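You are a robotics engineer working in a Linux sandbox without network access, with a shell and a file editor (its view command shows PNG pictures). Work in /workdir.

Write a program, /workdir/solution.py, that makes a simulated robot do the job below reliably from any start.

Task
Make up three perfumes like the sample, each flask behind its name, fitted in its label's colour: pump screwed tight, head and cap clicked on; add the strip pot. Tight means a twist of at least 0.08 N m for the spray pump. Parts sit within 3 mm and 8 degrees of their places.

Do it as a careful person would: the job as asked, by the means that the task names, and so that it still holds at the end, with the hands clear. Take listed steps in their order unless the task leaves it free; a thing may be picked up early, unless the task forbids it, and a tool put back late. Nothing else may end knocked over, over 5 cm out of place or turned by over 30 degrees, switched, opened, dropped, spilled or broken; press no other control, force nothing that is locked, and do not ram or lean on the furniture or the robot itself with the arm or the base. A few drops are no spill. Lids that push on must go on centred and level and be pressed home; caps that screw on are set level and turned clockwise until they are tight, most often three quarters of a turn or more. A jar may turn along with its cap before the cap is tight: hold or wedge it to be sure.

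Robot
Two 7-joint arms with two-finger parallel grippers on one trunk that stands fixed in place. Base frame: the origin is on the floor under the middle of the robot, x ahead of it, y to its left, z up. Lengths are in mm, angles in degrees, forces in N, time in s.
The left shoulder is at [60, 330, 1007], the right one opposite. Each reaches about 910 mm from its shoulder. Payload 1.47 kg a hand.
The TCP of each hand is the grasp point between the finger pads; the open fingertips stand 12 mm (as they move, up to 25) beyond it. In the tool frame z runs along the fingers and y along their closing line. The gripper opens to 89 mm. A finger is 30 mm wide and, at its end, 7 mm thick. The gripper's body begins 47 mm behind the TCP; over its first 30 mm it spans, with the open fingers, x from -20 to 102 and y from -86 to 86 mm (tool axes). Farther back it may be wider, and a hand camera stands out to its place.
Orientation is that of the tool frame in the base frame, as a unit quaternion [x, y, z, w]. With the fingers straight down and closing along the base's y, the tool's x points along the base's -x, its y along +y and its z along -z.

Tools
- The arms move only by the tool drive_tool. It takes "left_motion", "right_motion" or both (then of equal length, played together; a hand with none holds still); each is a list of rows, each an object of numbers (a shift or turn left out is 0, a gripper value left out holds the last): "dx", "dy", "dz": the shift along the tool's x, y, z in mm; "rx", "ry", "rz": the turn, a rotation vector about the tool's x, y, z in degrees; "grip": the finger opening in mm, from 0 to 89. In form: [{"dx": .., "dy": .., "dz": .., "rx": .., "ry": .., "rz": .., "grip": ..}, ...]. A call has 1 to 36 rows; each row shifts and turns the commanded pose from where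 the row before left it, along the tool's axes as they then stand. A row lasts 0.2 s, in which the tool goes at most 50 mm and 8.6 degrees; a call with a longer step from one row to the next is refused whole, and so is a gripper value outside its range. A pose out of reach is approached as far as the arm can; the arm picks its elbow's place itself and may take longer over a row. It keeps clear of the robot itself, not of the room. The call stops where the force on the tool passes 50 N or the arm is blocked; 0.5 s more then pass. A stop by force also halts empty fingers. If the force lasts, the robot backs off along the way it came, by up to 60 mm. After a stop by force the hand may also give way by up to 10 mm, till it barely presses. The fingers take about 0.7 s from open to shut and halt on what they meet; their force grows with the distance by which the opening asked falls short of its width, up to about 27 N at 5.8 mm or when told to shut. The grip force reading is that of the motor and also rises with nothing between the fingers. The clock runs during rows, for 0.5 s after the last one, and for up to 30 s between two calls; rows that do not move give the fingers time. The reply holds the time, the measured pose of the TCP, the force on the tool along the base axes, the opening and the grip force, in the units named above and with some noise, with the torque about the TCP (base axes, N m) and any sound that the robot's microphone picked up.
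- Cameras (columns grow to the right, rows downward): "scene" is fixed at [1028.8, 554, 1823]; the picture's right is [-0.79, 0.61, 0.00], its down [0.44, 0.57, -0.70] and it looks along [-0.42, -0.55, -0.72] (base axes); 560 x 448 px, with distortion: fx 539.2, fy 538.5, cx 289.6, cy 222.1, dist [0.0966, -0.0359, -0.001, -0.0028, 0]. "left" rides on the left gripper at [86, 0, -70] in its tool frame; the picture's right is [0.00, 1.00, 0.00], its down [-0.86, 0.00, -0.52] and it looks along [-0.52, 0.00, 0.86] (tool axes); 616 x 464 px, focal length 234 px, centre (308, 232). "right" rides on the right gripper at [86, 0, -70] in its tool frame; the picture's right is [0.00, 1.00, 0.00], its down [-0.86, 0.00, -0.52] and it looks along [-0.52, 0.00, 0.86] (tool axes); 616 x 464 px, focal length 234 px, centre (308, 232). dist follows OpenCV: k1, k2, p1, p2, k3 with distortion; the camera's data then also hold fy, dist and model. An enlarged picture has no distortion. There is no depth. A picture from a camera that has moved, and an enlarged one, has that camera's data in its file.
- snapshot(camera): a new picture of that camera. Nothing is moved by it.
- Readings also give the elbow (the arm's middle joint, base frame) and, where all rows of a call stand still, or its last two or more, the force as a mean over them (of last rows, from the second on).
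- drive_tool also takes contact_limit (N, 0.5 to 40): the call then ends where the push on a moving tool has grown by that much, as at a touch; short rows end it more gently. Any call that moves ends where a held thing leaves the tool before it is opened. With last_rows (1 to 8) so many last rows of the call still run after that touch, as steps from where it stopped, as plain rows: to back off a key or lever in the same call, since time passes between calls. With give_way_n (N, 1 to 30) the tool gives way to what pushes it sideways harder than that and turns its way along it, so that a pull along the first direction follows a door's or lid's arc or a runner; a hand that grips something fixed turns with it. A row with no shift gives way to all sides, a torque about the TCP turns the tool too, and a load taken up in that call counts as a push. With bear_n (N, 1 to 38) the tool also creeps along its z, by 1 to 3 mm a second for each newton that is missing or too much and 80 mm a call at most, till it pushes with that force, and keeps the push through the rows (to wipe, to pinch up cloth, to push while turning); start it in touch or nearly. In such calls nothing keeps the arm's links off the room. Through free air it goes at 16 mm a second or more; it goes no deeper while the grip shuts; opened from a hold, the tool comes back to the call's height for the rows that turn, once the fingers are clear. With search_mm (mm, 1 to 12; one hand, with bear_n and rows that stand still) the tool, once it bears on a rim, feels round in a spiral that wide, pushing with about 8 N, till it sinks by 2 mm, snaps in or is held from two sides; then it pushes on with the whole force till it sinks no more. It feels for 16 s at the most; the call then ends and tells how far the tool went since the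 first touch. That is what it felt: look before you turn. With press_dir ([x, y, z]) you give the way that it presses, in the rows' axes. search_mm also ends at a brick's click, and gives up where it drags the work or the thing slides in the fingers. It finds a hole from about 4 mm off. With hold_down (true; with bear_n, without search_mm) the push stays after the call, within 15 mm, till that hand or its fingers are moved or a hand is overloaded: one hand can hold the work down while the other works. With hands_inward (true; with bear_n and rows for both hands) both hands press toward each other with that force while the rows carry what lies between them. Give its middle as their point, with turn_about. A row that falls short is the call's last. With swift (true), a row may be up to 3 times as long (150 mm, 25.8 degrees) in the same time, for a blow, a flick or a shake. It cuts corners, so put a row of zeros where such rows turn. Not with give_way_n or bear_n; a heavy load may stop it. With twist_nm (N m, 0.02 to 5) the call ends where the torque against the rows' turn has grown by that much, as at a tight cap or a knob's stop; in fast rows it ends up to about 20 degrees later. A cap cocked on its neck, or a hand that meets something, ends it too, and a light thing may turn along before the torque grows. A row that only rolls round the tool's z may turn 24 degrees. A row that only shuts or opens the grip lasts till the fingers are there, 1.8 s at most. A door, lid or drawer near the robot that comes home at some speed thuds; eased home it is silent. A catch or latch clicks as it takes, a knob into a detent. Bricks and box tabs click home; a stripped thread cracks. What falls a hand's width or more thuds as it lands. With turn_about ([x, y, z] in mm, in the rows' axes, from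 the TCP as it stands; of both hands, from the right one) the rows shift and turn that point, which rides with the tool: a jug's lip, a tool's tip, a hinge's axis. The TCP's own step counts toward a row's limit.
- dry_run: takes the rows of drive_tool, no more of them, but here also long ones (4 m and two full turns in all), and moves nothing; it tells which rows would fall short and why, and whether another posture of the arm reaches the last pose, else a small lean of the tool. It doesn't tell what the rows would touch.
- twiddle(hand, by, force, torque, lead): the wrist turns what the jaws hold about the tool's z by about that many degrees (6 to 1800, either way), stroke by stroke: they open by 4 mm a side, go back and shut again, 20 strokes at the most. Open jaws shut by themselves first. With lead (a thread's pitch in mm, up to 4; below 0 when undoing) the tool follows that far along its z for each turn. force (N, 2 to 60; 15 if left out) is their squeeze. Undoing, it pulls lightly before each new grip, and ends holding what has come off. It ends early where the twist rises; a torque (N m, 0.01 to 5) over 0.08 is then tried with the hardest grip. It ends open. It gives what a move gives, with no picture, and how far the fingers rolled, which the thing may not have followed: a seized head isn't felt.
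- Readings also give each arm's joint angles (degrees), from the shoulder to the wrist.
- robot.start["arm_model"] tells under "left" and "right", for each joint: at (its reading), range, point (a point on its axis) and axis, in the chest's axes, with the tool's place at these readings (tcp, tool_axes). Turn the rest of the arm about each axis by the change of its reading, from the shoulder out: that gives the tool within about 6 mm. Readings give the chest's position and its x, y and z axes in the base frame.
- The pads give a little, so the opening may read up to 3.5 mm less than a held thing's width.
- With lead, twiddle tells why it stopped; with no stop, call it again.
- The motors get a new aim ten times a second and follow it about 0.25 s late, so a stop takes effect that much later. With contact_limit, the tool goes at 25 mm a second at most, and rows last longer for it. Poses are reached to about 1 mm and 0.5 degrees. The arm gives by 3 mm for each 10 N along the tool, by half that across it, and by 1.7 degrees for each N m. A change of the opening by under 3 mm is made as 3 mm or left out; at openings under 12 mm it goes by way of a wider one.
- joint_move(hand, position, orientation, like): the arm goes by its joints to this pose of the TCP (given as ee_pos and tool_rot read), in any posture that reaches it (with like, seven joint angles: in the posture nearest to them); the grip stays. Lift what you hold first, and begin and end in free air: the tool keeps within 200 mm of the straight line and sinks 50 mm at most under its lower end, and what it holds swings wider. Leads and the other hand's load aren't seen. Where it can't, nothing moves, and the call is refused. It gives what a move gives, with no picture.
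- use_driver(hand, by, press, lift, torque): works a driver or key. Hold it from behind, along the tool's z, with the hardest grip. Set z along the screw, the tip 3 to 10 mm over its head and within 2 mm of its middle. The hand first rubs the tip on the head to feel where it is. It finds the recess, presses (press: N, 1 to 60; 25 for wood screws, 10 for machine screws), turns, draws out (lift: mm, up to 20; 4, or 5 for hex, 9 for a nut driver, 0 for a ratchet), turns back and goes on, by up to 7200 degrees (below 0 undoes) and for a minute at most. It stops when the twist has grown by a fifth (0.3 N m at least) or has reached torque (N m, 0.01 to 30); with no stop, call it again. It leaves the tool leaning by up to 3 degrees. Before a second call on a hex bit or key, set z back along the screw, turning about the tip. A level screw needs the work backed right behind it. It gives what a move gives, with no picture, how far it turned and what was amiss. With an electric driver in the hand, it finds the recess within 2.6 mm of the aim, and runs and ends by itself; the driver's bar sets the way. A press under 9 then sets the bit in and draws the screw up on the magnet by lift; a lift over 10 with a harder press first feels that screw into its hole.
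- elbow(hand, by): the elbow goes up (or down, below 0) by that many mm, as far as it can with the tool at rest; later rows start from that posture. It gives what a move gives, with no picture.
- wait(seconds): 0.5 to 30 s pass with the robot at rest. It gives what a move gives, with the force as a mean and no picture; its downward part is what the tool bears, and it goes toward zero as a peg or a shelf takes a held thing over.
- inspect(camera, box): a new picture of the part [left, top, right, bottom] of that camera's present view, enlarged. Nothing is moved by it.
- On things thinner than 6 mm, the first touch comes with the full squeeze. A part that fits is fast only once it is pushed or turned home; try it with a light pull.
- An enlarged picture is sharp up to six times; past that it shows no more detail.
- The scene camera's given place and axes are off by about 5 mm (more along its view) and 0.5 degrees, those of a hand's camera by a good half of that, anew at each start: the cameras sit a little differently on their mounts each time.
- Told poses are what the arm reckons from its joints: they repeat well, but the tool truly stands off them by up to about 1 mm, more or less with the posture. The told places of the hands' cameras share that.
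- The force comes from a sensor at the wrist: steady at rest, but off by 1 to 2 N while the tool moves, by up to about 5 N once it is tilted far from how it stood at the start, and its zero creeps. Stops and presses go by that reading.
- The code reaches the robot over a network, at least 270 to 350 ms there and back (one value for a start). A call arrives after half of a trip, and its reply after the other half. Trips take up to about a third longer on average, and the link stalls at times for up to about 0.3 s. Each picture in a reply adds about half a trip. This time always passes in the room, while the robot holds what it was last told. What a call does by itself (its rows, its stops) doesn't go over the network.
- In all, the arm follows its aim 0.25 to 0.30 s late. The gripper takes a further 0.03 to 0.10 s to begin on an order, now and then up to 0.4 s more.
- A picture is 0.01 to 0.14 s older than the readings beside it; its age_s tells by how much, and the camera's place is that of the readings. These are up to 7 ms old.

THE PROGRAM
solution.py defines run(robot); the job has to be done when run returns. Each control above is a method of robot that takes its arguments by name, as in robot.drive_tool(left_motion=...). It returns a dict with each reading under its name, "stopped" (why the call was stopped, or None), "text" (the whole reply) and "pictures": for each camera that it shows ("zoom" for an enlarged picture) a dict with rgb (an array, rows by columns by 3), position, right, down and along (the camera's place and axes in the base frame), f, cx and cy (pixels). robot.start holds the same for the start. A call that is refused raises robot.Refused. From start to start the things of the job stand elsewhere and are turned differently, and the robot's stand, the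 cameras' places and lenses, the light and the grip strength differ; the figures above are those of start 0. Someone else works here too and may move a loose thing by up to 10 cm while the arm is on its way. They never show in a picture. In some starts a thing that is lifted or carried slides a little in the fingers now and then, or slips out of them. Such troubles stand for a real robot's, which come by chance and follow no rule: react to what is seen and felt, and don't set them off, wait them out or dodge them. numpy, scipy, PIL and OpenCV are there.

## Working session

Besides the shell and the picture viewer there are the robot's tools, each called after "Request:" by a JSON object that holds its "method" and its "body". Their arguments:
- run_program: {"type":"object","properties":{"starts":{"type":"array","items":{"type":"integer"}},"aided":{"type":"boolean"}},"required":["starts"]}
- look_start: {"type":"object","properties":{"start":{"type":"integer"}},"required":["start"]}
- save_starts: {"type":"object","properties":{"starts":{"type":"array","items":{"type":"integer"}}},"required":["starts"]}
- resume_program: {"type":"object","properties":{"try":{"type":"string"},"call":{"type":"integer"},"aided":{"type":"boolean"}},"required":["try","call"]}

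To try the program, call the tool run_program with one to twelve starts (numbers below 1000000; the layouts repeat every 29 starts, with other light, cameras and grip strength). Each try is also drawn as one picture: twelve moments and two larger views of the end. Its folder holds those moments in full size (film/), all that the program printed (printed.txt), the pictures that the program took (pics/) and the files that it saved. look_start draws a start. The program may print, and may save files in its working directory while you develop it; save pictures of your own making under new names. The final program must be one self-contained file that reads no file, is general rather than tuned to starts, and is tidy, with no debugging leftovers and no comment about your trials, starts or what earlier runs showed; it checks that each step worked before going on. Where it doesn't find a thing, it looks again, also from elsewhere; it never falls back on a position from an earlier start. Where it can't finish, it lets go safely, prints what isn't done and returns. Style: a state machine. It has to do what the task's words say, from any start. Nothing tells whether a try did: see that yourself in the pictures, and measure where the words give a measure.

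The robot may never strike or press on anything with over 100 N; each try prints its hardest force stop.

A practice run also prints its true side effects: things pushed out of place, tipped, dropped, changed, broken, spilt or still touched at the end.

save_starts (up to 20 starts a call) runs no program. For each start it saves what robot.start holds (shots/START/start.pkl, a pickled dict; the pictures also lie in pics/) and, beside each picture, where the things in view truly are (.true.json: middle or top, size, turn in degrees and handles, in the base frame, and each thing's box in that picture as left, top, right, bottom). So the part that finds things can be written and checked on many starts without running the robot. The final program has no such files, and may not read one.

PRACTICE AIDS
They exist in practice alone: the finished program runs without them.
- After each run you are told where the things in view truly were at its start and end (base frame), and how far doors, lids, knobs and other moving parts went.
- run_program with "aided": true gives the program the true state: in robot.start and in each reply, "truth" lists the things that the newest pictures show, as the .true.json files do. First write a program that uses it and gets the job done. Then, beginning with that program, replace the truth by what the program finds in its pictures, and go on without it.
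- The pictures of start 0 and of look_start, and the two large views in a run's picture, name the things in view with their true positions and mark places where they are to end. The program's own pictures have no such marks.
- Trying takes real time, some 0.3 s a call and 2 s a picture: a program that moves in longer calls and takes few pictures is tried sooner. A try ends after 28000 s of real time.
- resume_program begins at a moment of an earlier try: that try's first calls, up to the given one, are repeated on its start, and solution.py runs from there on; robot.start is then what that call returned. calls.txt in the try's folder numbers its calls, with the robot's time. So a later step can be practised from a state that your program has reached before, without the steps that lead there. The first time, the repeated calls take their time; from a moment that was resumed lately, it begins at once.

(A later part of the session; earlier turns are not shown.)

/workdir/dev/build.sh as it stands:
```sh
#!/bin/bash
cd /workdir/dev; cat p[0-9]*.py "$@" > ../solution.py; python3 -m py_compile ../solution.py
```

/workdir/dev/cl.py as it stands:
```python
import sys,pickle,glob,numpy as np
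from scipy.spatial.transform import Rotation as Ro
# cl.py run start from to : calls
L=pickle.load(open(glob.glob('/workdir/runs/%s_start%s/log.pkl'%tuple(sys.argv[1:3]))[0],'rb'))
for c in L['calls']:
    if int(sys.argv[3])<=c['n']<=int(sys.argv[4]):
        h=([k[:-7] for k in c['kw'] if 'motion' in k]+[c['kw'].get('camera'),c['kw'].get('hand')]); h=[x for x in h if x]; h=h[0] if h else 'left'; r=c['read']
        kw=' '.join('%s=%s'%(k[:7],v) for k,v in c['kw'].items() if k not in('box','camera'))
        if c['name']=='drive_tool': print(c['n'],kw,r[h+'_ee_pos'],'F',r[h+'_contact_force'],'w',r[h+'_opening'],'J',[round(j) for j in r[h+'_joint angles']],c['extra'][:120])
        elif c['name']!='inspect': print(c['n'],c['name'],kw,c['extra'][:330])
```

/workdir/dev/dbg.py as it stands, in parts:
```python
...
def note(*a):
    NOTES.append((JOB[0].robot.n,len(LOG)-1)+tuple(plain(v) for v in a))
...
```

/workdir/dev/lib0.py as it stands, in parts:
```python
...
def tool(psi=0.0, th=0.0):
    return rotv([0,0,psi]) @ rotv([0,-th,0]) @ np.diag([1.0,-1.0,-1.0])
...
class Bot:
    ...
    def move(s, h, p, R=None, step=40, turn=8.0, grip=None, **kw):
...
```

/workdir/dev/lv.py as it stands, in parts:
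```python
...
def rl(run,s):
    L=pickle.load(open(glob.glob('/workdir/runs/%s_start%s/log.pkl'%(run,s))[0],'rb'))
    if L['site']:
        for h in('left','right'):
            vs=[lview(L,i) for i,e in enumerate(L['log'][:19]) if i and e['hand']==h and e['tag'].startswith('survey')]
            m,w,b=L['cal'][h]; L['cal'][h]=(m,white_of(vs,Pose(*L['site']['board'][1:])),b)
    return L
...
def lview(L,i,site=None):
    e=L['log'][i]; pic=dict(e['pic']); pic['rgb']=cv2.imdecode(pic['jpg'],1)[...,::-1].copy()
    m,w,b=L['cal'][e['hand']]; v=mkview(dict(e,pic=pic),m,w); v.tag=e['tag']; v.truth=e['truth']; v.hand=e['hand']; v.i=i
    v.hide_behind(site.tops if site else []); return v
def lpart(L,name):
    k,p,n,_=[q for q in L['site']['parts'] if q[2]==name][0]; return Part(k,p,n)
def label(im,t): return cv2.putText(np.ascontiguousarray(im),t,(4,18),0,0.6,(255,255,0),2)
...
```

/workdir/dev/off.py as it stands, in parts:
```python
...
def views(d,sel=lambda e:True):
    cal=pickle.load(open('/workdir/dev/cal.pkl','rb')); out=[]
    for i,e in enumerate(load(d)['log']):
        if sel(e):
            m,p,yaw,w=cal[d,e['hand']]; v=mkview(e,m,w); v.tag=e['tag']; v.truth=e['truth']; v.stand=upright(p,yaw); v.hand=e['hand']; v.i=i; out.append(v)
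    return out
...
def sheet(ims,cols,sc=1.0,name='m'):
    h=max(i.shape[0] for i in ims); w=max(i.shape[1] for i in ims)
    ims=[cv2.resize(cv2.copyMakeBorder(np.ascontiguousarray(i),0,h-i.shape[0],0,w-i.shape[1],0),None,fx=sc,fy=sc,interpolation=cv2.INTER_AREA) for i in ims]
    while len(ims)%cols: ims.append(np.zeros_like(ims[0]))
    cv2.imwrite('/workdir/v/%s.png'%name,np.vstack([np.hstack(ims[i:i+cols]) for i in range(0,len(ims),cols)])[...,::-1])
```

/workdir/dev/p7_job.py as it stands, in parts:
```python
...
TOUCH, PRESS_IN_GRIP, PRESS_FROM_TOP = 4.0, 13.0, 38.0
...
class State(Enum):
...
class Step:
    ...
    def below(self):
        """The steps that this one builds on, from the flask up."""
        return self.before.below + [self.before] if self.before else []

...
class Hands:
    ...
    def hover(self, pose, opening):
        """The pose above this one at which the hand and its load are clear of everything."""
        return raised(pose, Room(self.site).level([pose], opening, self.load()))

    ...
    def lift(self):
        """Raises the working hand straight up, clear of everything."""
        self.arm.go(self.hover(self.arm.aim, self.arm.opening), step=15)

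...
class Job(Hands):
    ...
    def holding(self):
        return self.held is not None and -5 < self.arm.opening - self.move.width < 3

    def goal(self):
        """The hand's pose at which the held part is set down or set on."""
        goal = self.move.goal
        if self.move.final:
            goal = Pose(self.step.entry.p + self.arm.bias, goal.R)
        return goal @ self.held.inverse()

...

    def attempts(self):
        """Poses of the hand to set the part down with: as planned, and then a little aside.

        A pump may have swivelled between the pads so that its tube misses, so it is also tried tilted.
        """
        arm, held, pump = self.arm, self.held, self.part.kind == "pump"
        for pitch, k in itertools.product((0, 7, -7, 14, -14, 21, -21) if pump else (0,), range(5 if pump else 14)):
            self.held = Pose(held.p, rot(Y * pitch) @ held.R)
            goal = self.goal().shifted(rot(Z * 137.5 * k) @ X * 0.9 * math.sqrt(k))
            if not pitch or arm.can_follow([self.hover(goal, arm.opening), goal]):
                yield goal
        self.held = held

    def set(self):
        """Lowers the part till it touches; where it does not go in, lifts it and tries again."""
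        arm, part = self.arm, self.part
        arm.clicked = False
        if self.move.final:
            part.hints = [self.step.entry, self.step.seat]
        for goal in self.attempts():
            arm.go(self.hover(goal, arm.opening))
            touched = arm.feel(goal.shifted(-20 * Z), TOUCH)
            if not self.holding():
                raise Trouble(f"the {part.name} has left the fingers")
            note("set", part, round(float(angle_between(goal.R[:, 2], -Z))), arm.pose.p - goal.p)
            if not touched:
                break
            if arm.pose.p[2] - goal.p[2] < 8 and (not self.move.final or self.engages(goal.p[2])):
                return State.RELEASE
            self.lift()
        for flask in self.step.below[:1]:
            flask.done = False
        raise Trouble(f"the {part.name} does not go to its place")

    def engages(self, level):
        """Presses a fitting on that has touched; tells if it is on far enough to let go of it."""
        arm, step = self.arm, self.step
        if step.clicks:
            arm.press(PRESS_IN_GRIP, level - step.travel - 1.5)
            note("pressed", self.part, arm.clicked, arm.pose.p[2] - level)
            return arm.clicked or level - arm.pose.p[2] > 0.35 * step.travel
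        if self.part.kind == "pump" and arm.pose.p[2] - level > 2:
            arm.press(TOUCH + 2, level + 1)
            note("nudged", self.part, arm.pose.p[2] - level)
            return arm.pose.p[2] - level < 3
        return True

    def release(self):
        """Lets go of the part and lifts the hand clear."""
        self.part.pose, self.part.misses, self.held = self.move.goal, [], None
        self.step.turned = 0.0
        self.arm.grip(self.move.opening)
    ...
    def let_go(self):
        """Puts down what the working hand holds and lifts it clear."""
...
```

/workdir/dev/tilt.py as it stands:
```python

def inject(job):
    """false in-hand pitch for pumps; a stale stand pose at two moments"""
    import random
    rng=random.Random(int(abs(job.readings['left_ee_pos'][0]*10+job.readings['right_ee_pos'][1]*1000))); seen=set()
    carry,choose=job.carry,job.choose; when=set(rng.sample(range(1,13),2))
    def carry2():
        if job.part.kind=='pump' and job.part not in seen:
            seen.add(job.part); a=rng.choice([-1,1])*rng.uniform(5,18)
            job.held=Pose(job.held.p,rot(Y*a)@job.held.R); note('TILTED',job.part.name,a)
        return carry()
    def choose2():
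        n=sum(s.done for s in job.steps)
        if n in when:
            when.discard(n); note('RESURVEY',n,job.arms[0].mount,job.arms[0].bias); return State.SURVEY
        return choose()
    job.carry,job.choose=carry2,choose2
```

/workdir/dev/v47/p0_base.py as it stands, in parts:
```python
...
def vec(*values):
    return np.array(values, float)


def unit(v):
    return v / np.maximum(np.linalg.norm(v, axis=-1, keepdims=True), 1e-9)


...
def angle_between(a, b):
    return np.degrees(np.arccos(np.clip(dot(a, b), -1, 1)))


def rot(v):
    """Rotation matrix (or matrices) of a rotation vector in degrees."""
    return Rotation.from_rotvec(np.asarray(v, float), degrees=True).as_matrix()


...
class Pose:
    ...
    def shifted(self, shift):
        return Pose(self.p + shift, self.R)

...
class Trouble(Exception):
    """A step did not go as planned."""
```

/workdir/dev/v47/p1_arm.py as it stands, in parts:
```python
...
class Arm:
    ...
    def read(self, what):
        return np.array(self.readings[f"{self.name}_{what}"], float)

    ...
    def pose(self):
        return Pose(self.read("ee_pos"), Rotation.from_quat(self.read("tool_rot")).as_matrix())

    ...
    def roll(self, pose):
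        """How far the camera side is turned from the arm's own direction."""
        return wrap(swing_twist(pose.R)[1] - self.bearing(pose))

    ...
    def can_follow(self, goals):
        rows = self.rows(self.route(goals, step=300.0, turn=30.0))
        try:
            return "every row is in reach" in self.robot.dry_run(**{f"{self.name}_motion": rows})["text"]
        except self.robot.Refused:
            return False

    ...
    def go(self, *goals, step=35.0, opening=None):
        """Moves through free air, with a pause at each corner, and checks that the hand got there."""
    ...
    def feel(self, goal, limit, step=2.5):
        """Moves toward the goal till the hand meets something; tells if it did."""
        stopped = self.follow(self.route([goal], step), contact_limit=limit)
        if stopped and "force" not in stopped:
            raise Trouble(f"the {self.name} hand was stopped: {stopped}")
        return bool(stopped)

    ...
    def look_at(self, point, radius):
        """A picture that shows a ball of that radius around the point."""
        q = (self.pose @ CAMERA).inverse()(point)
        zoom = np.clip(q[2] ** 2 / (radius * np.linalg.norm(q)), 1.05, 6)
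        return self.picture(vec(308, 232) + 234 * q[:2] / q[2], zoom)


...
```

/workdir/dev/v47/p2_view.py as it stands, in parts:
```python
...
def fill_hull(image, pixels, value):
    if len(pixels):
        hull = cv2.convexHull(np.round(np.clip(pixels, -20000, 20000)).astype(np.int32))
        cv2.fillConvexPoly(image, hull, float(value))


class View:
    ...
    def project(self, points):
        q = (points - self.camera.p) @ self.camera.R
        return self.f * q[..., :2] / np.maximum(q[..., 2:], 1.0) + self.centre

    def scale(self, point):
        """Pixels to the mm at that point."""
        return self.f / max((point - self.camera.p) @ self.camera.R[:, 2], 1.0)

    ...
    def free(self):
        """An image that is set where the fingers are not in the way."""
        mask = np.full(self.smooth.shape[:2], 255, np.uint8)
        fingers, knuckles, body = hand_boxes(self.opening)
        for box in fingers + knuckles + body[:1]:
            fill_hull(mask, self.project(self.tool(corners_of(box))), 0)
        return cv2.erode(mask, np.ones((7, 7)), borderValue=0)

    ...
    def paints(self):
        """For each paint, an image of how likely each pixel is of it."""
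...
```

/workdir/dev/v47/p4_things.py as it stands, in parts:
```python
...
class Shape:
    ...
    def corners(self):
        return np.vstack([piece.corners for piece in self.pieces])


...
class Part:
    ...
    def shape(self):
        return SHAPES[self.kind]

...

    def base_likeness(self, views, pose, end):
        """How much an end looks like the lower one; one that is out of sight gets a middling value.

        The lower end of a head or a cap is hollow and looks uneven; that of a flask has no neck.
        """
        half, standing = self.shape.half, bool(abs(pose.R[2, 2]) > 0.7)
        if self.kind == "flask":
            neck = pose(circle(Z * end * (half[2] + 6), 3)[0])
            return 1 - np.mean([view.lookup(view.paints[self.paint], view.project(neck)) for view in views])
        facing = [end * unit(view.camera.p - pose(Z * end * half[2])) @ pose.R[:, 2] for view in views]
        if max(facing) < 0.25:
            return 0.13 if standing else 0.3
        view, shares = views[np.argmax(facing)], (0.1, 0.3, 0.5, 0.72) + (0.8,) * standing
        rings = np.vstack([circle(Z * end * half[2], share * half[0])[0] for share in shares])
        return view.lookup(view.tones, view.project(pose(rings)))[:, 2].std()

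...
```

View /workdir/v/m.png

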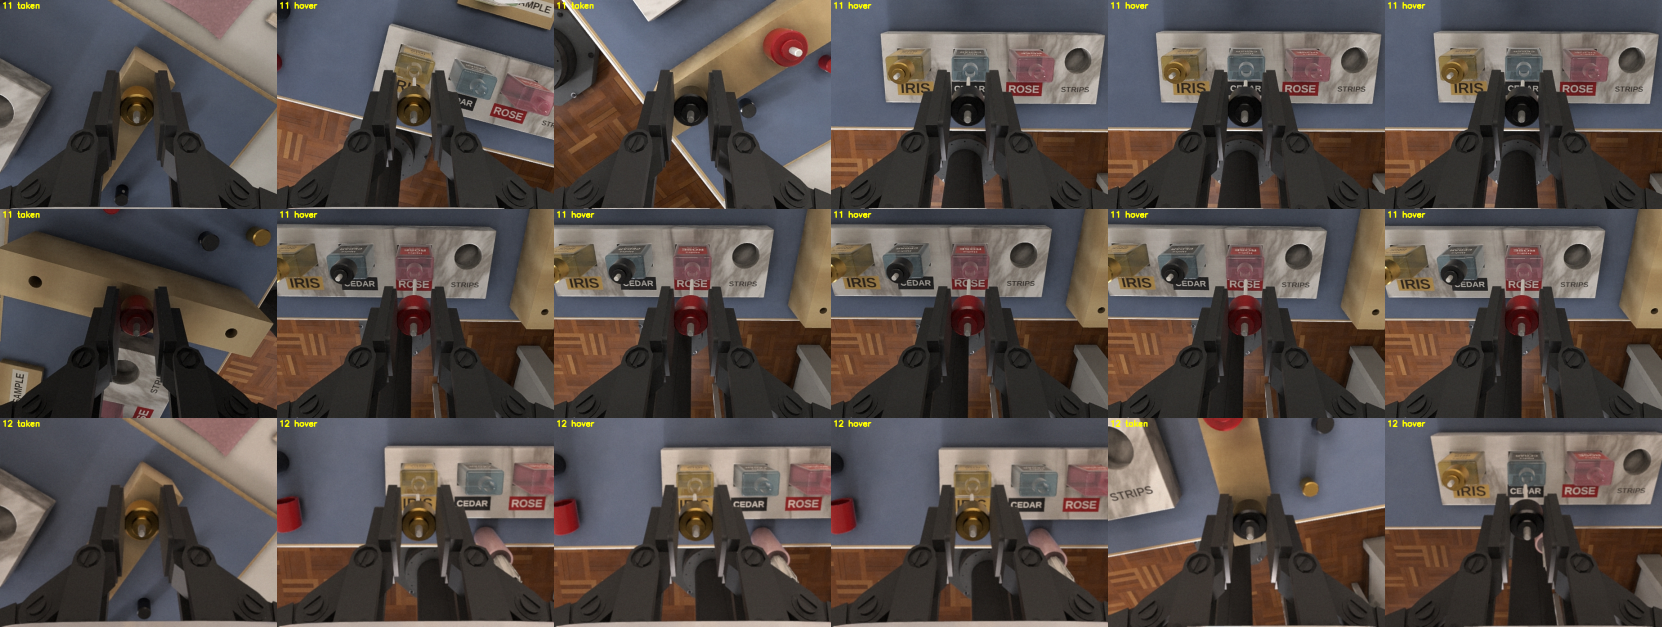

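```bash
cd /workdir/dev; cat > swivel.py <<'EOF'

def inject(job):
    """collects pictures of swivelled pumps"""
    import random
    rng=random.Random(int(abs(job.readings['left_ee_pos'][0]*10+job.readings['right_ee_pos'][1]*1000)))
    set0,choose=job.set,job.choose
    def set2():
        if job.part.kind!='pump': return set0()
        arm=job.arm; held=job.held; sign=rng.choice([-1,1])
        for k,a in enumerate((sign*8,sign*rng.uniform(5,15),-sign*rng.uniform(20,45),None)):
            job.held=held; hover=job.hover(job.goal(),arm.opening).shifted(10*Z)
            for back in (0,50,100):
                arm.go(hover.shifted(-back*X)); arm.look_at(arm.pose(held.p),45)
            note('swivel',job.part,held,k)
            if a is None: break
            job.held=Pose(held.p,rot(Y*a)@held.R); goal=job.goal(); over=job.hover(goal,arm.opening).shifted(15*Z)
            if angle_between(goal.R[:,2],-Z)<42 and arm.can_follow([over,goal]):
                try:
                    arm.go(over); arm.feel(goal.shifted(5*Z),TOUCH); arm.go(over,step=15)
                except Trouble as e: print(e); arm.aim=arm.pose
        job.held=held; job.step.tries=99
        job.let_go(); job.part.pose=None
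        return State.CHOOSE
    def choose2():
        st=choose()
        return State.END if job.step.rank>1 else st
    job.set,job.choose=set2,choose2
EOF
./build.sh dbg.py swivel.py; python3 cl.py 039 242 448 456 | cut -c1-220
```

```text
448 dry_run right_m=2 every row is in reach
449 right_m=3 [612.4, -41.2, 922.8] F [-1.5, 0.3, -0.1] w 21.6 J [29, 63, -21, 26, 26, 110, 21] 
450 right_m=1 [611.3, -41.2, 922.8] F [-0.7, 0.4, -0.4] w 21.6 J [29, 63, -21, 28, 26, 110, 21] 
451 right_m=33 contact=4.0 [612.6, -41.8, 873.0] F [-0.9, 0.2, 0.1] w 21.6 J [30, 63, -18, 36, 23, 103, 20] stopped in row 22 (right hand): the force on the tool changed by as much as was asked; the commanded pose now li
452 right_m=4 [611.1, -42.1, 909.4] F [-0.8, 0.1, -0.8] w 21.6 J [26, 66, -12, 23, 19, 111, 23] 
453 right_m=1 [610.0, -42.6, 911.9] F [-0.9, 0.3, -0.6] w 21.6 J [26, 66, -12, 23, 19, 111, 23] 
454 right_m=3 [609.0, -42.3, 916.1] F [-0.8, 0.1, -0.5] w 21.6 J [26, 65, -11, 23, 19, 112, 24] 
455 right_m=4 [607.4, -43.5, 921.8] F [-0.8, -0.1, -0.6] w 21.6 J [25, 62, -4, 27, 12, 110, 25] 
456 right_m=6 [605.5, -45.0, 934.9] F [-0.4, 0.2, -0.6] w 21.6 J [24, 66, 0, 18, 9, 114, 26] 
```

Request:
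{"method": "run_program", "body": {"starts": [260,254,250,248,241,243], "aided": true}}

```text
start 260: the program ran to its end; ended at 461 s after 289 calls; force stops 0; side effects: none; picture: runs/040_start260/film.png
truly, at the start (base frame, mm): iris flask middle [616.0, 240.0, 799.0], turned -75.0 degrees; cedar flask middle [686.0, 240.0, 799.0], turned -110.0 degrees; rose flask middle [546.0, 240.0, 799.0], turned -82.0 degrees; strip pot middle [729.0, -361.0, 801.0], turned 13.0 degrees; spray pump middle [683.0, -140.0, 805.0], turned -90.0 degrees; spray head middle [537.0, -205.0, 774.0], turned -90.0 degrees; flask cap middle [697.0, 337.0, 782.0], turned 179.0 degrees; spray pump middle [547.0, -140.0, 805.0], turned -90.0 degrees; spray head middle [590.0, -214.0, 774.0], turned 111.0 degrees; flask cap middle [616.0, 318.0, 786.0], turned -90.0 degrees; spray pump middle [615.0, -140.0, 805.0], turned -90.0 degrees; spray head middle [637.0, -205.0, 774.0], turned -90.0 degrees; flask cap middle [546.0, 318.0, 786.0], turned -90.0 degrees; perfume stand middle [593.0, 50.0, 779.0], turned -90.0 degrees; craft board middle [615.0, 50.0, 787.0], turned -90.0 degrees; sample spray middle [703.0, 82.0, 818.0], turned -90.0 degrees
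truly, at the end (base frame, mm): iris flask middle [604.0, 141.0, 807.0], turned -90.0 degrees; cedar flask middle [605.0, 76.0, 807.0], turned -90.0 degrees; rose flask middle [605.0, 10.0, 807.0], turned -90.0 degrees; strip pot middle [729.0, -361.0, 801.0], turned 13.0 degrees; spray pump middle [683.0, -141.0, 805.0], turned -2.0 degrees; spray head middle [537.0, -205.0, 774.0], turned -90.0 degrees; flask cap middle [697.0, 340.0, 783.0], turned 90.0 degrees; spray pump middle [547.0, -141.0, 805.0], turned -172.0 degrees; spray head middle [590.0, -214.0, 774.0], turned 111.0 degrees; flask cap middle [616.0, 318.0, 786.0], turned -90.0 degrees; spray pump middle [529.0, -14.0, 778.0], turned -15.0 degrees; spray head middle [637.0, -205.0, 774.0], turned -90.0 degrees; flask cap middle [546.0, 318.0, 786.0], turned -90.0 degrees; craft board middle [615.0, 50.0, 787.0], turned -90.0 degrees; perfume stand middle [592.0, 50.0, 779.0], turned -90.0 degrees; sample spray middle [702.0, 82.0, 818.0], turned -90.0 degrees
truly, parts that move: palette lid turns from 0 (shut) to 115 (open) degrees: -0 at the start, -0 to -0 on the way, -0 at the end; face brush head turns from 0 (shut) to 360 (open) degrees: 0 at the start, 0 to 0 on the way, 0 at the end
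calls 289 t 461.1 cpu 41

start 254: the program ran to its end; ended at 426 s after 275 calls; force stops 0; side effects: none; picture: runs/040_start254/film.png
truly, at the start (base frame, mm): iris flask middle [716.0, 140.0, 799.0], turned -75.0 degrees; cedar flask middle [767.0, 136.0, 799.0], turned 74.0 degrees; rose flask middle [633.0, 134.0, 799.0], turned 6.0 degrees; strip pot middle [734.0, -425.0, 775.0], turned 2.0 degrees; spray pump middle [783.0, -240.0, 805.0], turned -90.0 degrees; spray head middle [637.0, -305.0, 774.0], turned -90.0 degrees; flask cap middle [774.0, 232.0, 782.0], turned 116.0 degrees; spray pump middle [647.0, -240.0, 805.0], turned -90.0 degrees; spray head middle [687.0, -305.0, 774.0], turned -90.0 degrees; flask cap middle [698.0, 235.0, 782.0], turned 158.0 degrees; spray pump middle [715.0, -240.0, 805.0], turned -90.0 degrees; flask cap middle [646.0, 218.0, 786.0], turned -90.0 degrees
truly, at the end (base frame, mm): iris flask middle [704.0, 41.0, 807.0], turned -90.0 degrees; cedar flask middle [705.0, -24.0, 807.0], turned 90.0 degrees; rose flask middle [704.0, -90.0, 807.0], turned 90.0 degrees; strip pot middle [734.0, -425.0, 775.0], turned 2.0 degrees; spray pump middle [784.0, -240.0, 805.0], turned -132.0 degrees; spray head middle [638.0, -306.0, 774.0], turned -90.0 degrees; flask cap middle [771.0, 232.0, 783.0], turned 179.0 degrees; spray pump middle [647.0, -240.0, 805.0], turned 9.0 degrees; spray head middle [687.0, -305.0, 774.0], turned -90.0 degrees; flask cap middle [695.0, 234.0, 783.0], turned -158.0 degrees; spray pump middle [636.0, -300.0, 782.0], turned -19.0 degrees; spray head middle [737.0, -285.0, 774.0], turned 41.0 degrees; flask cap middle [646.0, 218.0, 786.0], turned -90.0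 degrees; craft board middle [715.0, -50.0, 787.0], turned -90.0 degrees; perfume stand middle [692.0, -50.0, 779.0], turned -90.0 degrees; sample spray middle [802.0, -18.0, 818.0], turned -90.0 degrees
truly, parts that move: palette lid turns from 0 (shut) to 115 (open) degrees: -0 at the start, -0 to -0 on the way, -0 at the end; middle bench drawer slides from 0 (shut) to 280 (open) mm: 0 at the start, 0 to 0 on the way, 0 at the end; face brush head turns from 0 (shut) to 360 (open) degrees: 0 at the start, 0 to 0 on the way, 0 at the end
calls 275 t 426.0 cpu 41

start 250: the program ran to its end; ended at 434 s after 280 calls; force stops 0; side effects: none; picture: runs/040_start250/film.png
truly, at the start (base frame, mm): iris flask middle [615.0, 90.0, 799.0], turned -75.0 degrees; cedar flask middle [691.0, 79.0, 799.0], turned 12.0 degrees; rose flask middle [553.0, 75.0, 799.0], turned -78.0 degrees; strip pot middle [720.0, -404.0, 809.0], turned -164.0 degrees; spray pump middle [684.0, -290.0, 805.0], turned -90.0 degrees; spray head middle [538.0, -355.0, 774.0], turned -90.0 degrees; flask cap middle [686.0, 168.0, 786.0], turned -90.0 degrees; spray pump middle [548.0, -290.0, 805.0], turned -90.0 degrees; spray head middle [588.0, -355.0, 774.0], turned -90.0 degrees; flask cap middle [616.0, 168.0, 786.0], turned -90.0 degrees; spray pump middle [616.0, -290.0, 805.0], turned -90.0 degrees; flask cap middle [546.0, 168.0, 786.0], turned -90.0 degrees; nail polish cap middle [760.0, 311.0, 799.0], turned -88.0 degrees
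truly, at the end (base frame, mm): iris flask middle [604.0, -8.0, 807.0], turned -90.0 degrees; cedar flask middle [604.0, -74.0, 807.0], turned -90.0 degrees; rose flask middle [604.0, -140.0, 807.0], turned -90.0 degrees; strip pot middle [720.0, -404.0, 809.0], turned -164.0 degrees; spray pump middle [683.0, -289.0, 805.0], turned -135.0 degrees; spray head middle [537.0, -355.0, 774.0], turned -90.0 degrees; flask cap middle [685.0, 168.0, 786.0], turned -90.0 degrees; spray pump middle [546.0, -290.0, 805.0], turned -174.0 degrees; spray head middle [587.0, -355.0, 774.0], turned -90.0 degrees; flask cap middle [615.0, 168.0, 786.0], turned -90.0 degrees; spray pump middle [503.0, -239.0, 778.0], turned 105.0 degrees; spray head middle [637.0, -355.0, 774.0], turned -90.0 degrees; flask cap middle [545.0, 168.0, 786.0], turned -90.0 degrees; craft board middle [615.0, -100.0, 787.0], turned -90.0 degrees; perfume stand middle [592.0, -100.0, 779.0], turned -90.0 degrees; sample spray middle [702.0, -68.0, 818.0], turned -90.0 degrees
truly, parts that move: palette lid turns from 0 (shut) to 115 (open) degrees: -0 at the start, -0 to -0 on the way, -0 at the end; middle bench drawer slides from 0 (shut) to 280 (open) mm: 0 at the start, 0 to 0 on the way, 0 at the end; face brush head turns from 0 (shut) to 360 (open) degrees: 0 at the start, 0 to 0 on the way, 0 at the end
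calls 280 t 433.5 cpu 39

start 248: the program ran to its end; ended at 421 s after 282 calls; force stops 0; side effects: none; picture: runs/040_start248/film.png
truly, at the start (base frame, mm): iris flask middle [671.0, 80.0, 799.0], turned 133.0 degrees; cedar flask middle [736.0, 90.0, 799.0], turned -110.0 degrees; rose flask middle [596.0, 90.0, 799.0], turned -82.0 degrees; strip pot middle [730.0, -237.0, 809.0], turned 144.0 degrees; spray pump middle [733.0, -290.0, 805.0], turned -90.0 degrees; spray head middle [587.0, -355.0, 774.0], turned -90.0 degrees; flask cap middle [736.0, 168.0, 786.0], turned -90.0 degrees; spray pump middle [597.0, -290.0, 805.0], turned -90.0 degrees; spray head middle [637.0, -355.0, 774.0], turned -90.0 degrees; flask cap middle [652.0, 170.0, 782.0], turned 11.0 degrees; spray pump middle [665.0, -290.0, 805.0], turned -90.0 degrees; spray head middle [687.0, -355.0, 774.0], turned -90.0 degrees; flask cap middle [596.0, 187.0, 782.0], turned -2.0 degrees; perfume stand middle [642.0, -100.0, 779.0], turned -90.0 degrees; craft board middle [665.0, -100.0, 787.0], turned -90.0 degrees; sample spray middle [752.0, -68.0, 818.0], turned -90.0 degrees
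truly, at the end (base frame, mm): iris flask middle [655.0, -8.0, 807.0], turned 90.0 degrees; cedar flask middle [655.0, -74.0, 807.0], turned -90.0 degrees; rose flask middle [654.0, -140.0, 807.0], turned -90.0 degrees; strip pot middle [730.0, -237.0, 809.0], turned 144.0 degrees; spray pump middle [734.0, -290.0, 805.0], turned -169.0 degrees; spray head middle [587.0, -355.0, 774.0], turned -90.0 degrees; flask cap middle [736.0, 168.0, 786.0], turned -90.0 degrees; spray pump middle [597.0, -289.0, 805.0], turned 33.0 degrees; spray head middle [637.0, -355.0, 774.0], turned -90.0 degrees; flask cap middle [652.0, 173.0, 783.0], turned 97.0 degrees; spray pump middle [625.0, -235.0, 790.0], turned -20.0 degrees; spray head middle [687.0, -355.0, 774.0], turned -90.0 degrees; flask cap middle [596.0, 184.0, 783.0], turned -91.0 degrees; craft board middle [665.0, -100.0, 787.0], turned -90.0 degrees; perfume stand middle [642.0, -100.0, 779.0], turned -90.0 degrees; sample spray middle [752.0, -68.0, 818.0], turned -90.0 degrees
truly, parts that move: palette lid turns from 0 (shut) to 115 (open) degrees: -0 at the start, -0 to -0 on the way, -0 at the end; right bench drawer slides from 0 (shut) to 280 (open) mm: 0 at the start, 0 to 0 on the way, 0 at the end
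calls 282 t 420.6 cpu 39

start 241: the program ran to its end; ended at 420 s after 274 calls; force stops 0; side effects: none; picture: runs/040_start241/film.png
truly, at the start (base frame, mm): iris flask middle [634.0, 90.0, 799.0], turned 90.0 degrees; cedar flask middle [686.0, 90.0, 799.0], turned -110.0 degrees; rose flask middle [539.0, 105.0, 799.0], turned -110.0 degrees; strip pot middle [547.0, -418.0, 809.0], turned 27.0 degrees; spray pump middle [683.0, -290.0, 805.0], turned -90.0 degrees; spray head middle [551.0, -364.0, 774.0], turned -36.0 degrees; flask cap middle [676.0, 183.0, 782.0], turned -131.0 degrees; spray pump middle [547.0, -290.0, 805.0], turned -90.0 degrees; spray head middle [587.0, -355.0, 774.0], turned -90.0 degrees; flask cap middle [616.0, 168.0, 786.0], turned -90.0 degrees; spray pump middle [615.0, -290.0, 805.0], turned -90.0 degrees; spray head middle [637.0, -355.0, 774.0], turned -90.0 degrees; flask cap middle [546.0, 168.0, 786.0], turned -90.0 degrees; perfume stand middle [592.0, -100.0, 779.0], turned -90.0 degrees; craft board middle [615.0, -100.0, 787.0], turned -90.0 degrees; sample spray middle [702.0, -68.0, 818.0], turned -90.0 degrees
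truly, at the end (base frame, mm): iris flask middle [604.0, -9.0, 807.0], turned 90.0 degrees; cedar flask middle [605.0, -75.0, 807.0], turned -90.0 degrees; rose flask middle [604.0, -141.0, 807.0], turned -90.0 degrees; strip pot middle [547.0, -418.0, 809.0], turned 27.0 degrees; spray pump middle [683.0, -290.0, 805.0], turned 32.0 degrees; spray head middle [551.0, -365.0, 774.0], turned -36.0 degrees; flask cap middle [673.0, 185.0, 783.0], turned 146.0 degrees; spray pump middle [548.0, -291.0, 805.0], turned -32.0 degrees; spray head middle [587.0, -355.0, 774.0], turned -90.0 degrees; flask cap middle [616.0, 168.0, 786.0], turned -90.0 degrees; spray pump middle [539.0, -351.0, 779.0], turned -74.0 degrees; spray head middle [637.0, -355.0, 774.0], turned -90.0 degrees; flask cap middle [546.0, 168.0, 786.0], turned -90.0 degrees; craft board middle [615.0, -100.0, 787.0], turned -90.0 degrees; perfume stand middle [592.0, -100.0, 779.0], turned -90.0 degrees; sample spray middle [702.0, -68.0, 818.0], turned -90.0 degrees
truly, parts that move: palette lid turns from 0 (shut) to 115 (open) degrees: -0 at the start, -0 to -0 on the way, -0 at the end
calls 274 t 420.2 cpu 41

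start 243: the program ran to its end; ended at 412 s after 272 calls; force stops 0; side effects: pf pump gold on the floor; picture: runs/040_start243/film.png
truly, at the start (base frame, mm): iris flask middle [714.0, 156.0, 799.0], turned 12.0 degrees; cedar flask middle [788.0, 154.0, 799.0], turned -154.0 degrees; rose flask middle [646.0, 140.0, 799.0], turned -82.0 degrees; strip pot middle [655.0, -415.0, 801.0], turned -169.0 degrees; spray pump middle [783.0, -240.0, 805.0], turned -90.0 degrees; spray head middle [637.0, -305.0, 774.0], turned -90.0 degrees; flask cap middle [786.0, 218.0, 786.0], turned -90.0 degrees; spray pump middle [647.0, -240.0, 805.0], turned -90.0 degrees; spray head middle [673.0, -290.0, 774.0], turned 105.0 degrees; flask cap middle [716.0, 218.0, 786.0], turned -90.0 degrees; spray pump middle [715.0, -240.0, 805.0], turned -90.0 degrees; spray head middle [753.0, -295.0, 774.0], turned -66.0 degrees; flask cap middle [646.0, 218.0, 786.0], turned -90.0 degrees
truly, at the end (base frame, mm): iris flask middle [704.0, 42.0, 807.0], turned 90.0 degrees; cedar flask middle [704.0, -24.0, 807.0], turned -90.0 degrees; rose flask middle [705.0, -90.0, 807.0], turned -90.0 degrees; strip pot middle [655.0, -415.0, 801.0], turned -169.0 degrees; spray pump middle [494.0, 126.0, 10.0], turned 102.0 degrees; spray head middle [637.0, -305.0, 774.0], turned -90.0 degrees; flask cap middle [786.0, 218.0, 786.0], turned -90.0 degrees; spray pump middle [648.0, -240.0, 805.0], turned -178.0 degrees; spray head middle [673.0, -290.0, 774.0], turned 105.0 degrees; flask cap middle [716.0, 218.0, 786.0], turned -90.0 degrees; spray pump middle [630.0, -195.0, 778.0], turned -113.0 degrees; spray head middle [753.0, -295.0, 774.0], turned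 -66.0 degrees; flask cap middle [646.0, 218.0, 786.0], turned -90.0 degrees; craft board middle [715.0, -50.0, 787.0], turned -90.0 degrees; perfume stand middle [692.0, -50.0, 779.0], turned -90.0 degrees; sample spray middle [802.0, -18.0, 818.0], turned -90.0 degrees
truly, parts that move: palette lid turns from 0 (shut) to 115 (open) degrees: -0 at the start, -0 to -0 on the way, -0 at the end
calls 272 t 412.2 cpu 40
```

```bash
cd /workdir/dev; cat > t52.py <<'EOF'
from lv import *
import multiprocessing as mp
def swivel(part, views, held, W=3.0, B=0.3):
    view = views[0]
    evidence = np.dstack([np.min([v.paints[paint] for v in views], 0) / np.float32(255) - B
                          for paint in (part.paint, "white")]) * (view.free > 0)[..., None] * np.float32([1, W])
    margin, scores = round(8 * view.scale(view.tool(held.p))), {}
    for pitch in range(-44, 45, 2):
        pose, drawn = view.tool @ Pose(held.p, rot(Y * pitch) @ held.R), np.zeros(view.free.shape, np.uint8)
        for piece in sorted(part.shape.pieces, key=lambda piece: view.scale(pose(piece.corners.mean(0)))):
            fill_hull(drawn, view.project(pose(piece.corners)), 1 if piece.paint == "own" else 2)
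        pattern = np.float32(np.dstack([drawn == 1, drawn == 2]))[margin:-margin, margin:-margin]
        m = cv2.matchTemplate(evidence, pattern, cv2.TM_CCORR)
        scores[pitch] = (m.max(), np.array(np.unravel_index(m.argmax(), m.shape)) - margin, drawn)
    best = max(scores, key=lambda k: scores[k][0])
    return best, scores[best], evidence
def one(d):
    run,s=d.split('/')[-1].split('_start'); L=rl(run,s); out=[]
    for n in L['notes']:
        if n[2]!='swivel': continue
        vs=[lview(L,n[1]-k) for k in (2,1,0)]; part=lpart(L,n[3]); held=Pose(*n[4][1:]); v=vs[0]
        E=[]
        for pitch in np.arange(-60,61,1.0):
            e=0
            for w in vs:
                pose=w.tool@Pose(held.p,rot(Y*pitch)@held.R); c=pose(Z*-16.5)
                T=sorted([t for t in w.truth if 'pump' in t['name']],key=lambda t:np.linalg.norm(t['centre']-c))[0]
                e+=np.linalg.norm(T['centre']-c)**2+(T['tilt']-angle_between(pose.R[:,2],Z))**2
            E.append((e,pitch,(T['centre']-c)@w.tool.R))
        e,true,off=min(E,key=lambda a:a[0])
        t=time.time(); b,(sc,sh,drawn),ev=swivel(part,vs,held); t=time.time()-t
        im=v.rgb.copy(); dr=np.roll(drawn,sh,(0,1)); im[cv2.Canny(dr*100,50,50)>0]=(0,255,0)
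        evi=np.uint8(np.dstack([np.clip(ev[...,0]+.3,0,1),np.clip(ev[...,1]/3+.3,0,1),np.clip(ev[...,1]/3+.3,0,1)])*255)
        out.append((s,n[3][0],n[5],round(angle_between(held.R[:,2],-Z)),true,b,off.round(),label(np.hstack([im[:,218:398],evi[:,218:398]]),'%s %d/%d'%(s,true,b)),t))
    return out
if __name__=='__main__':
    R=mp.Pool(6).map(one,sorted(glob.glob('/workdir/runs/040_start*')))
    for r in R: print(r[0][0],' '.join('%s%d:%d/%d'%(a[1],a[3],a[4],a[5]) for a in r),'%.1fs'%r[0][-1])
    A=sorted([a for r in R for a in r],key=lambda a:-abs(a[4]-a[5]))
    print([a[6].tolist() for a in A if abs(a[6]).max()>2.5])
    sheet([a[7] for a in A[:12]+A[-6:]],6,0.7)
EOF
python3 t52.py
```

```text
241 g0:0/0 g0:0/0 g0:0/2 g0:-1/2 b0:0/2 b0:-1/2 b0:0/2 b0:0/2 r0:0/0 r0:-1/0 r0:1/0 r0:-1/0 2.9s
243 g20:0/0 g20:0/0 g20:0/0 g20:0/0 b20:1/0 b20:1/0 b20:1/0 b20:1/0 r10:1/0 r10:0/0 r10:0/0 r10:0/0 2.7s
248 g10:1/2 g10:1/2 g10:0/0 g10:0/0 b0:0/0 b0:0/0 b0:0/0 b0:0/0 r0:1/4 r0:1/2 r0:1/2 r0:1/2 2.8s
250 g0:-2/2 g0:-2/2 g0:-1/2 g0:-1/2 b0:0/0 b0:0/0 b0:0/0 b0:-1/-2 r0:0/2 r0:0/0 r0:-1/0 r0:-2/0 2.8s
254 g20:-1/0 g20:-1/0 g20:-1/2 g20:-1/2 b20:-1/0 b20:0/0 b20:0/0 b20:0/0 r10:0/0 r10:0/0 r10:0/0 r10:0/0 2.9s
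260 g20:3/0 g20:-3/-4 g20:-2/-4 g20:-2/-4 b10:1/2 b10:2/0 b10:1/0 b10:2/0 r0:0/2 r0:0/0 r0:0/0 r0:0/0 2.9s
[[0.0, -0.0, -3.0], [0.0, -0.0, -3.0]]
```

View /workdir/v/m.png

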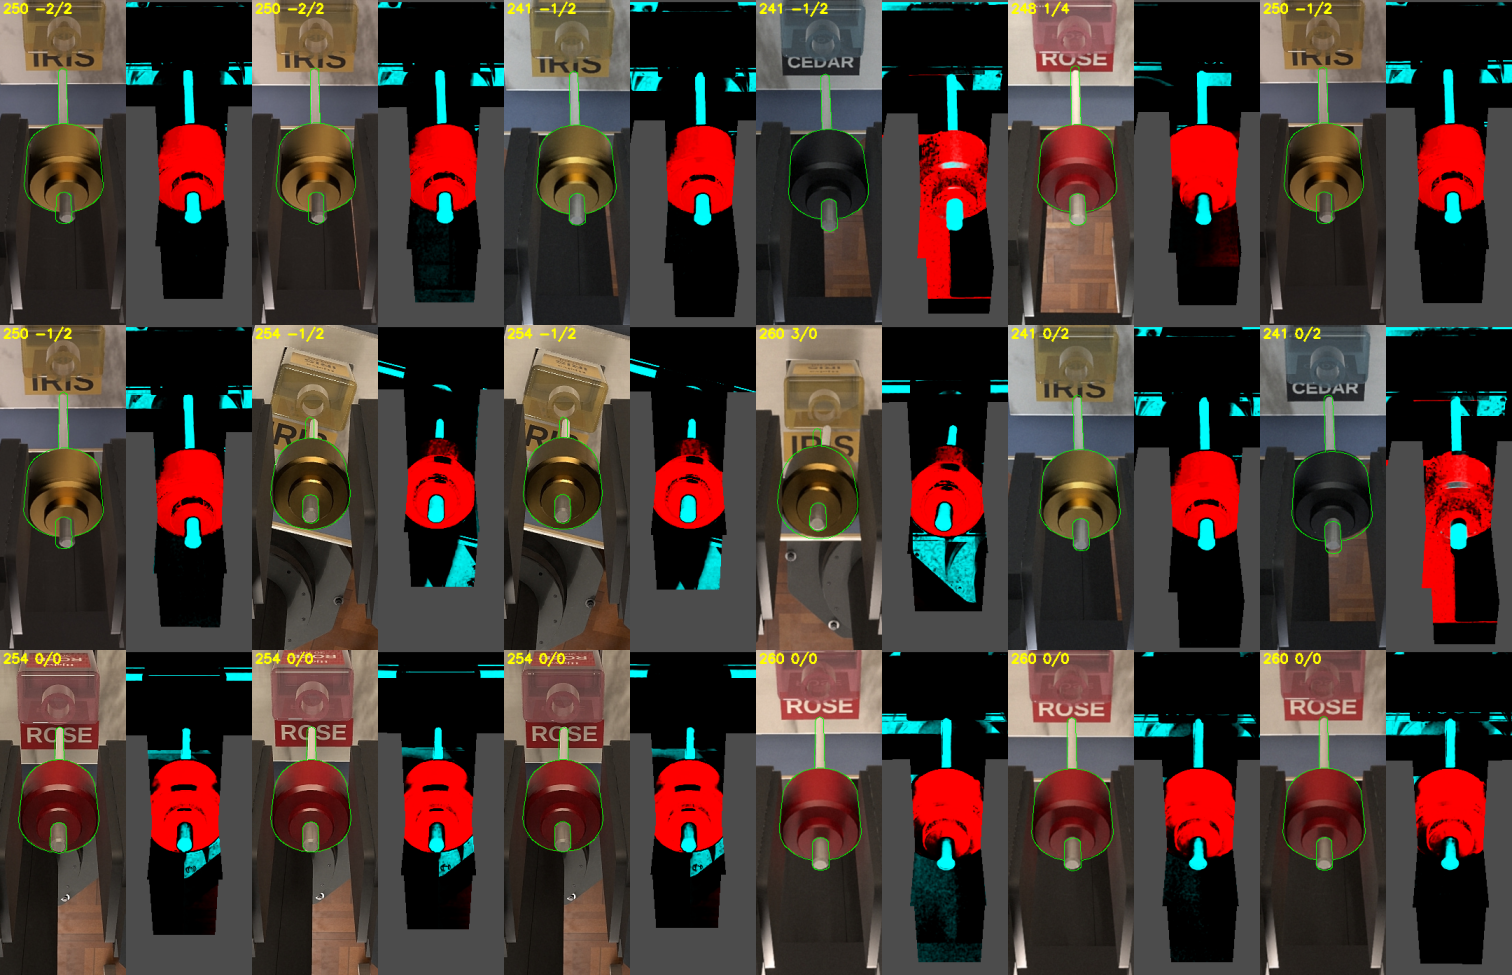

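```bash
cd /workdir/dev; python3 - <<'EOF'
s=open('p4_things.py').read()
s=s.replace('''    def base_likeness(self''','''    def tilted_in_grip(self, views, held):
        """The held part's pose in the tool frame, tilted as it shows in views against different ground."""
        view = views[0]
        own, white = (np.min([v.paints[paint] for v in views], 0) / 255 - 0.3 for paint in (self.paint, "white"))
        evidence = np.float32(np.dstack([own, 3 * white]) * (view.free > 0)[..., None])
        margin = round(8 * view.scale(view.tool(held.p)))

        def drawn(pose):
            image = np.zeros_like(view.free)
            for piece in sorted(self.shape.pieces, key=lambda piece: view.scale(pose(piece.corners.mean(0)))):
                fill_hull(image, view.project(pose(piece.corners)), 1 if piece.paint == "own" else 2)
            return np.float32(np.dstack([image == 1, image == 2]))

        match = cv2.matchTemplate(evidence, drawn(view.tool @ held)[margin:-margin, margin:-margin], cv2.TM_CCORR)
        evidence = np.roll(evidence, margin - np.array(np.unravel_index(match.argmax(), match.shape)), (0, 1))
        forward = unit(np.cross(Y, held.R[:, 2]))
        level = rot(forward * (90 - angle_between(Y, held.R[:, 2]))) @ held.R
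        poses = [Pose(held.p, rot(Y * pitch) @ rot(forward * side) @ level)
                 for pitch in range(-44, 45, 2) for side in range(-8, 9, 2)]
        return max(poses, key=lambda pose: np.vdot(drawn(view.tool @ pose), evidence))

    def base_likeness(self''')
open('p4_things.py','w').write(s)
s=open('p7_job.py').read()
a=s.index('    def attempts'); b=s.index('    def engages')
s=s[:a]+'''    def set(self):
        """Lowers the part till it touches; where it does not go in, lifts it and tries a little aside."""
        arm, part = self.arm, self.part
        arm.clicked = False
        if self.move.final:
            part.hints = [self.step.entry, self.step.seat]
        for attempt in range(14):
            goal = self.goal().shifted(rot(Z * 137.5 * attempt) @ X * 0.9 * math.sqrt(attempt))
            if attempt and not arm.can_follow([self.hover(goal, arm.opening), goal]):
                break
            arm.go(self.hover(goal, arm.opening))
            touched = arm.feel(goal.shifted(-20 * Z), TOUCH)
            if not self.holding():
                raise Trouble(f"the {part.name} has left the fingers")
            note("set", part, round(float(angle_between(goal.R[:, 2], -Z))), arm.pose.p - goal.p)
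            if not touched:
                break
            short = arm.pose.p[2] - goal.p[2]
            if short < 8 and (not self.move.final or self.engages(goal.p[2])):
                return State.RELEASE
            self.lift()
            if part.kind == "pump" and short > 5.5:
                self.sight_tube()
        for flask in self.step.below[:1]:
            flask.done = False
        raise Trouble(f"the {part.name} does not go to its place")

    def sight_tube(self):
        """Looks how the pump is tilted between the pads, since its tube has missed."""
        arm, start, views = self.arm, self.arm.aim, []
        for back in (100, 50, 0):
            arm.go(start.shifted(vec(-back, 0, 15)))
            views.append(arm.look_at(arm.pose(self.held.p), 45))
        note("swivel", self.part, self.held, 0)
        self.held = self.part.tilted_in_grip(views, self.held)
        note("sighted", self.held.R[:, 2] * 57.3)

'''+s[b:]
open('p7_job.py','w').write(s)
EOF
./build.sh dbg.py tilt.py
cat > t53.py <<'EOF'
from lv import *
import multiprocessing as mp
def one(d):
    run,s=d.split('/')[-1].split('_start'); L=rl(run,s); out=[]; rng=np.random.default_rng(int(s))
    for n in L['notes']:
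        if n[2]!='swivel': continue
        vs=[lview(L,n[1]-k) for k in (2,1,0)]; part=lpart(L,n[3]); held=Pose(*n[4][1:])
        false=Pose(held.p,rot(Y*rng.uniform(-30,30))@rot(X*rng.uniform(-5,5))@held.R)
        t=time.time(); h=part.tilted_in_grip(vs,false); t=time.time()-t
        c=np.cross(held.R[:,2],h.R[:,2])*57.3
        out.append('%s:%.0f,%.0f'%(n[3][0],c[1],h.R[1,2]*57.3))
    return s,' '.join(out),round(t,1)
if __name__=='__main__':
    for r in mp.Pool(6).map(one,sorted(glob.glob('/workdir/runs/040_start*'))): print(*r)
EOF
python3 t53.py; grep -n "def plan_rest" -A32 p6_plan.py
```

```text
241 g:1,0 g:2,0 g:1,0 g:2,0 b:2,-2 b:-11,0 b:4,2 b:6,0 r:5,0 r:1,0 r:11,0 r:-0,0 1.2
243 g:-2,4 g:1,0 g:-11,-2 g:-6,2 b:0,-0 b:-32,4 b:5,4 b:1,0 r:2,0 r:0,0 r:1,0 r:0,0 1.6
248 g:1,-0 g:-19,2 g:-0,-0 g:-0,0 b:1,-0 b:-8,-0 b:1,2 b:5,0 r:14,2 r:4,-2 r:10,0 r:2,2 1.6
250 g:2,2 g:3,2 g:5,2 g:3,2 b:1,-2 b:1,0 b:-15,0 b:-1,0 r:5,2 r:4,2 r:5,2 r:-0,2 1.7
254 g:-3,-0 g:1,-2 g:3,-2 g:-0,-2 b:5,-4 b:-16,-4 b:4,-2 b:-18,4 r:3,2 r:8,2 r:2,0 r:2,-0 1.4
260 g:-16,-8 g:0,-2 g:-0,-2 g:0,0 b:-19,-2 b:2,0 b:0,-0 b:0,-0 r:0,2 r:5,0 r:3,0 r:1,-2 1.7
215:def plan_rest(room, arm, part, held, width):
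216-    """Poses of the hand that put down the part that it holds; best first."""
217-    grasp = held.inverse()
218-    ways = [Grasps(grasp.R, width, grasp.p[None], np.zeros(1))]
219-    options = [access(room, arm, part, rest, ways)[0] for rest in resting_places(room, part, arm.pose.p, 4)]
220-    return best_first([(costs[0], poses[0] @ grasp) for costs, poses in options])
221-
222-
223-def around(room, arm, point, hand, opening):
224-    """A pose of the hand turned clockwise about the vertical through a point, by steps of 15, with costs."""
225-    poses = [upright(point, -spin) @ hand for spin in range(0, 360, 15)]
226-    costs = [max(arm.strain(p.p, p.R), arm.strain(p.p + 40 * Z, p.R)) + room.risk(p.p[None], p.R, opening)[0]
227-             for p in poses]
228-    return poses, np.array(costs)
229-
230-
231-def plan_stroke(room, arms, pump):
232-    """The arm, its first pose and the sweep of a clockwise stroke about the pump's axis; best first."""
233-    options, width = [], 2 * pump.shape.half[0]
234-    for arm, lean in itertools.product(arms, (0, 8, 16, 24, 32)):
235-        R = tool_axes(0, lean)
236-        corner = R @ vec(-15.5 if lean else 0, 0, fingertip(width))
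237-        tip = R @ vec(-lean / 5, 0, fingertip(width) - 8)
238-        place = vec(-tip[0], 0, -corner[2] - pump.shape.half[2] + 2.2)
239-        poses, costs = around(room, arm, pump.pose.p, Pose(place, R), width + 2 * FINGER_PLAY)
240-        for first, steps in itertools.product(range(24), (4, 6, 8, 10)):
241-            worst = np.roll(costs, -first)[:steps + 1].max()
242-            options.append((worst + lean / 8 - steps / 5, (arm, poses[first], 15 * steps)))
243-    return best_first(options)
244-
245-
246-def plan_push(room, arms, top):
247-    """The arm and the pose in which its shut fingertips touch a level face; best first."""
```

```bash
cd /workdir/dev; python3 - <<'EOF'
s=open('p4_things.py').read()
a=s.index('    def tilted_in_grip'); b=s.index('    def base_likeness')
s=s[:a]+'''    def tilted_in_grip(self, views, held):
        """The held part's pose in the tool frame, tilted as it shows in views against different ground."""
        view = views[0]
        own, white = (np.min([v.paints[paint] for v in views], 0) / 255 - 0.3 for paint in (self.paint, "white"))
        evidence = np.float32(np.dstack([own, 3 * white]) * (view.free > 0)[..., None])[::2, ::2]
        play = round(8 * view.scale(view.tool(held.p)))

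        def match(tilted):
            pose, drawn = view.tool @ tilted, np.zeros_like(view.free)
            for piece in sorted(self.shape.pieces, key=lambda piece: view.scale(pose(piece.corners.mean(0)))):
                fill_hull(drawn, view.project(pose(piece.corners)), 1 if piece.paint == "own" else 2)
            pattern = np.float32(drawn[play:-play:2, play:-play:2, None] == (1, 2))
            return cv2.matchTemplate(evidence, pattern, cv2.TM_CCORR).max()

        forward = unit(np.cross(Y, held.R[:, 2]))
        level = rot(forward * (90 - angle_between(Y, held.R[:, 2]))) @ held.R
        return max((Pose(held.p, rot(Y * pitch) @ rot(forward * side) @ level)
                    for pitch in range(-44, 45, 2) for side in range(-8, 9, 2)), key=match)

'''+s[b:]
open('p4_things.py','w').write(s)
EOF
./build.sh dbg.py tilt.py; python3 t53.py
```

```text
241 g:1,0 g:0,0 g:1,0 g:2,0 b:2,0 b:1,0 b:2,0 b:2,0 r:1,0 r:1,0 r:1,0 r:-0,0 7.3
243 g:0,0 g:-1,0 g:-1,0 g:0,0 b:0,-0 b:0,0 b:-1,0 b:1,0 r:-0,0 r:0,0 r:1,0 r:0,0 7.0
248 g:1,-0 g:1,-0 g:-0,-0 g:-0,0 b:1,-0 b:0,-0 b:-1,0 b:1,0 r:4,-0 r:2,-0 r:2,0 r:2,0 7.2
250 g:2,2 g:1,2 g:1,2 g:1,2 b:-1,0 b:-1,0 b:-1,0 b:-1,0 r:1,0 r:0,-0 r:1,0 r:-0,0 7.1
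254 g:1,-0 g:1,-2 g:1,-2 g:2,0 b:1,0 b:-0,-0 b:-0,0 b:-0,0 r:1,-0 r:-0,-0 r:0,0 r:2,-0 7.3
260 g:2,-4 g:0,-2 g:-0,-2 g:0,-2 b:1,0 b:2,0 b:0,-0 b:0,-0 r:2,0 r:1,0 r:1,0 r:1,0 7.2
```

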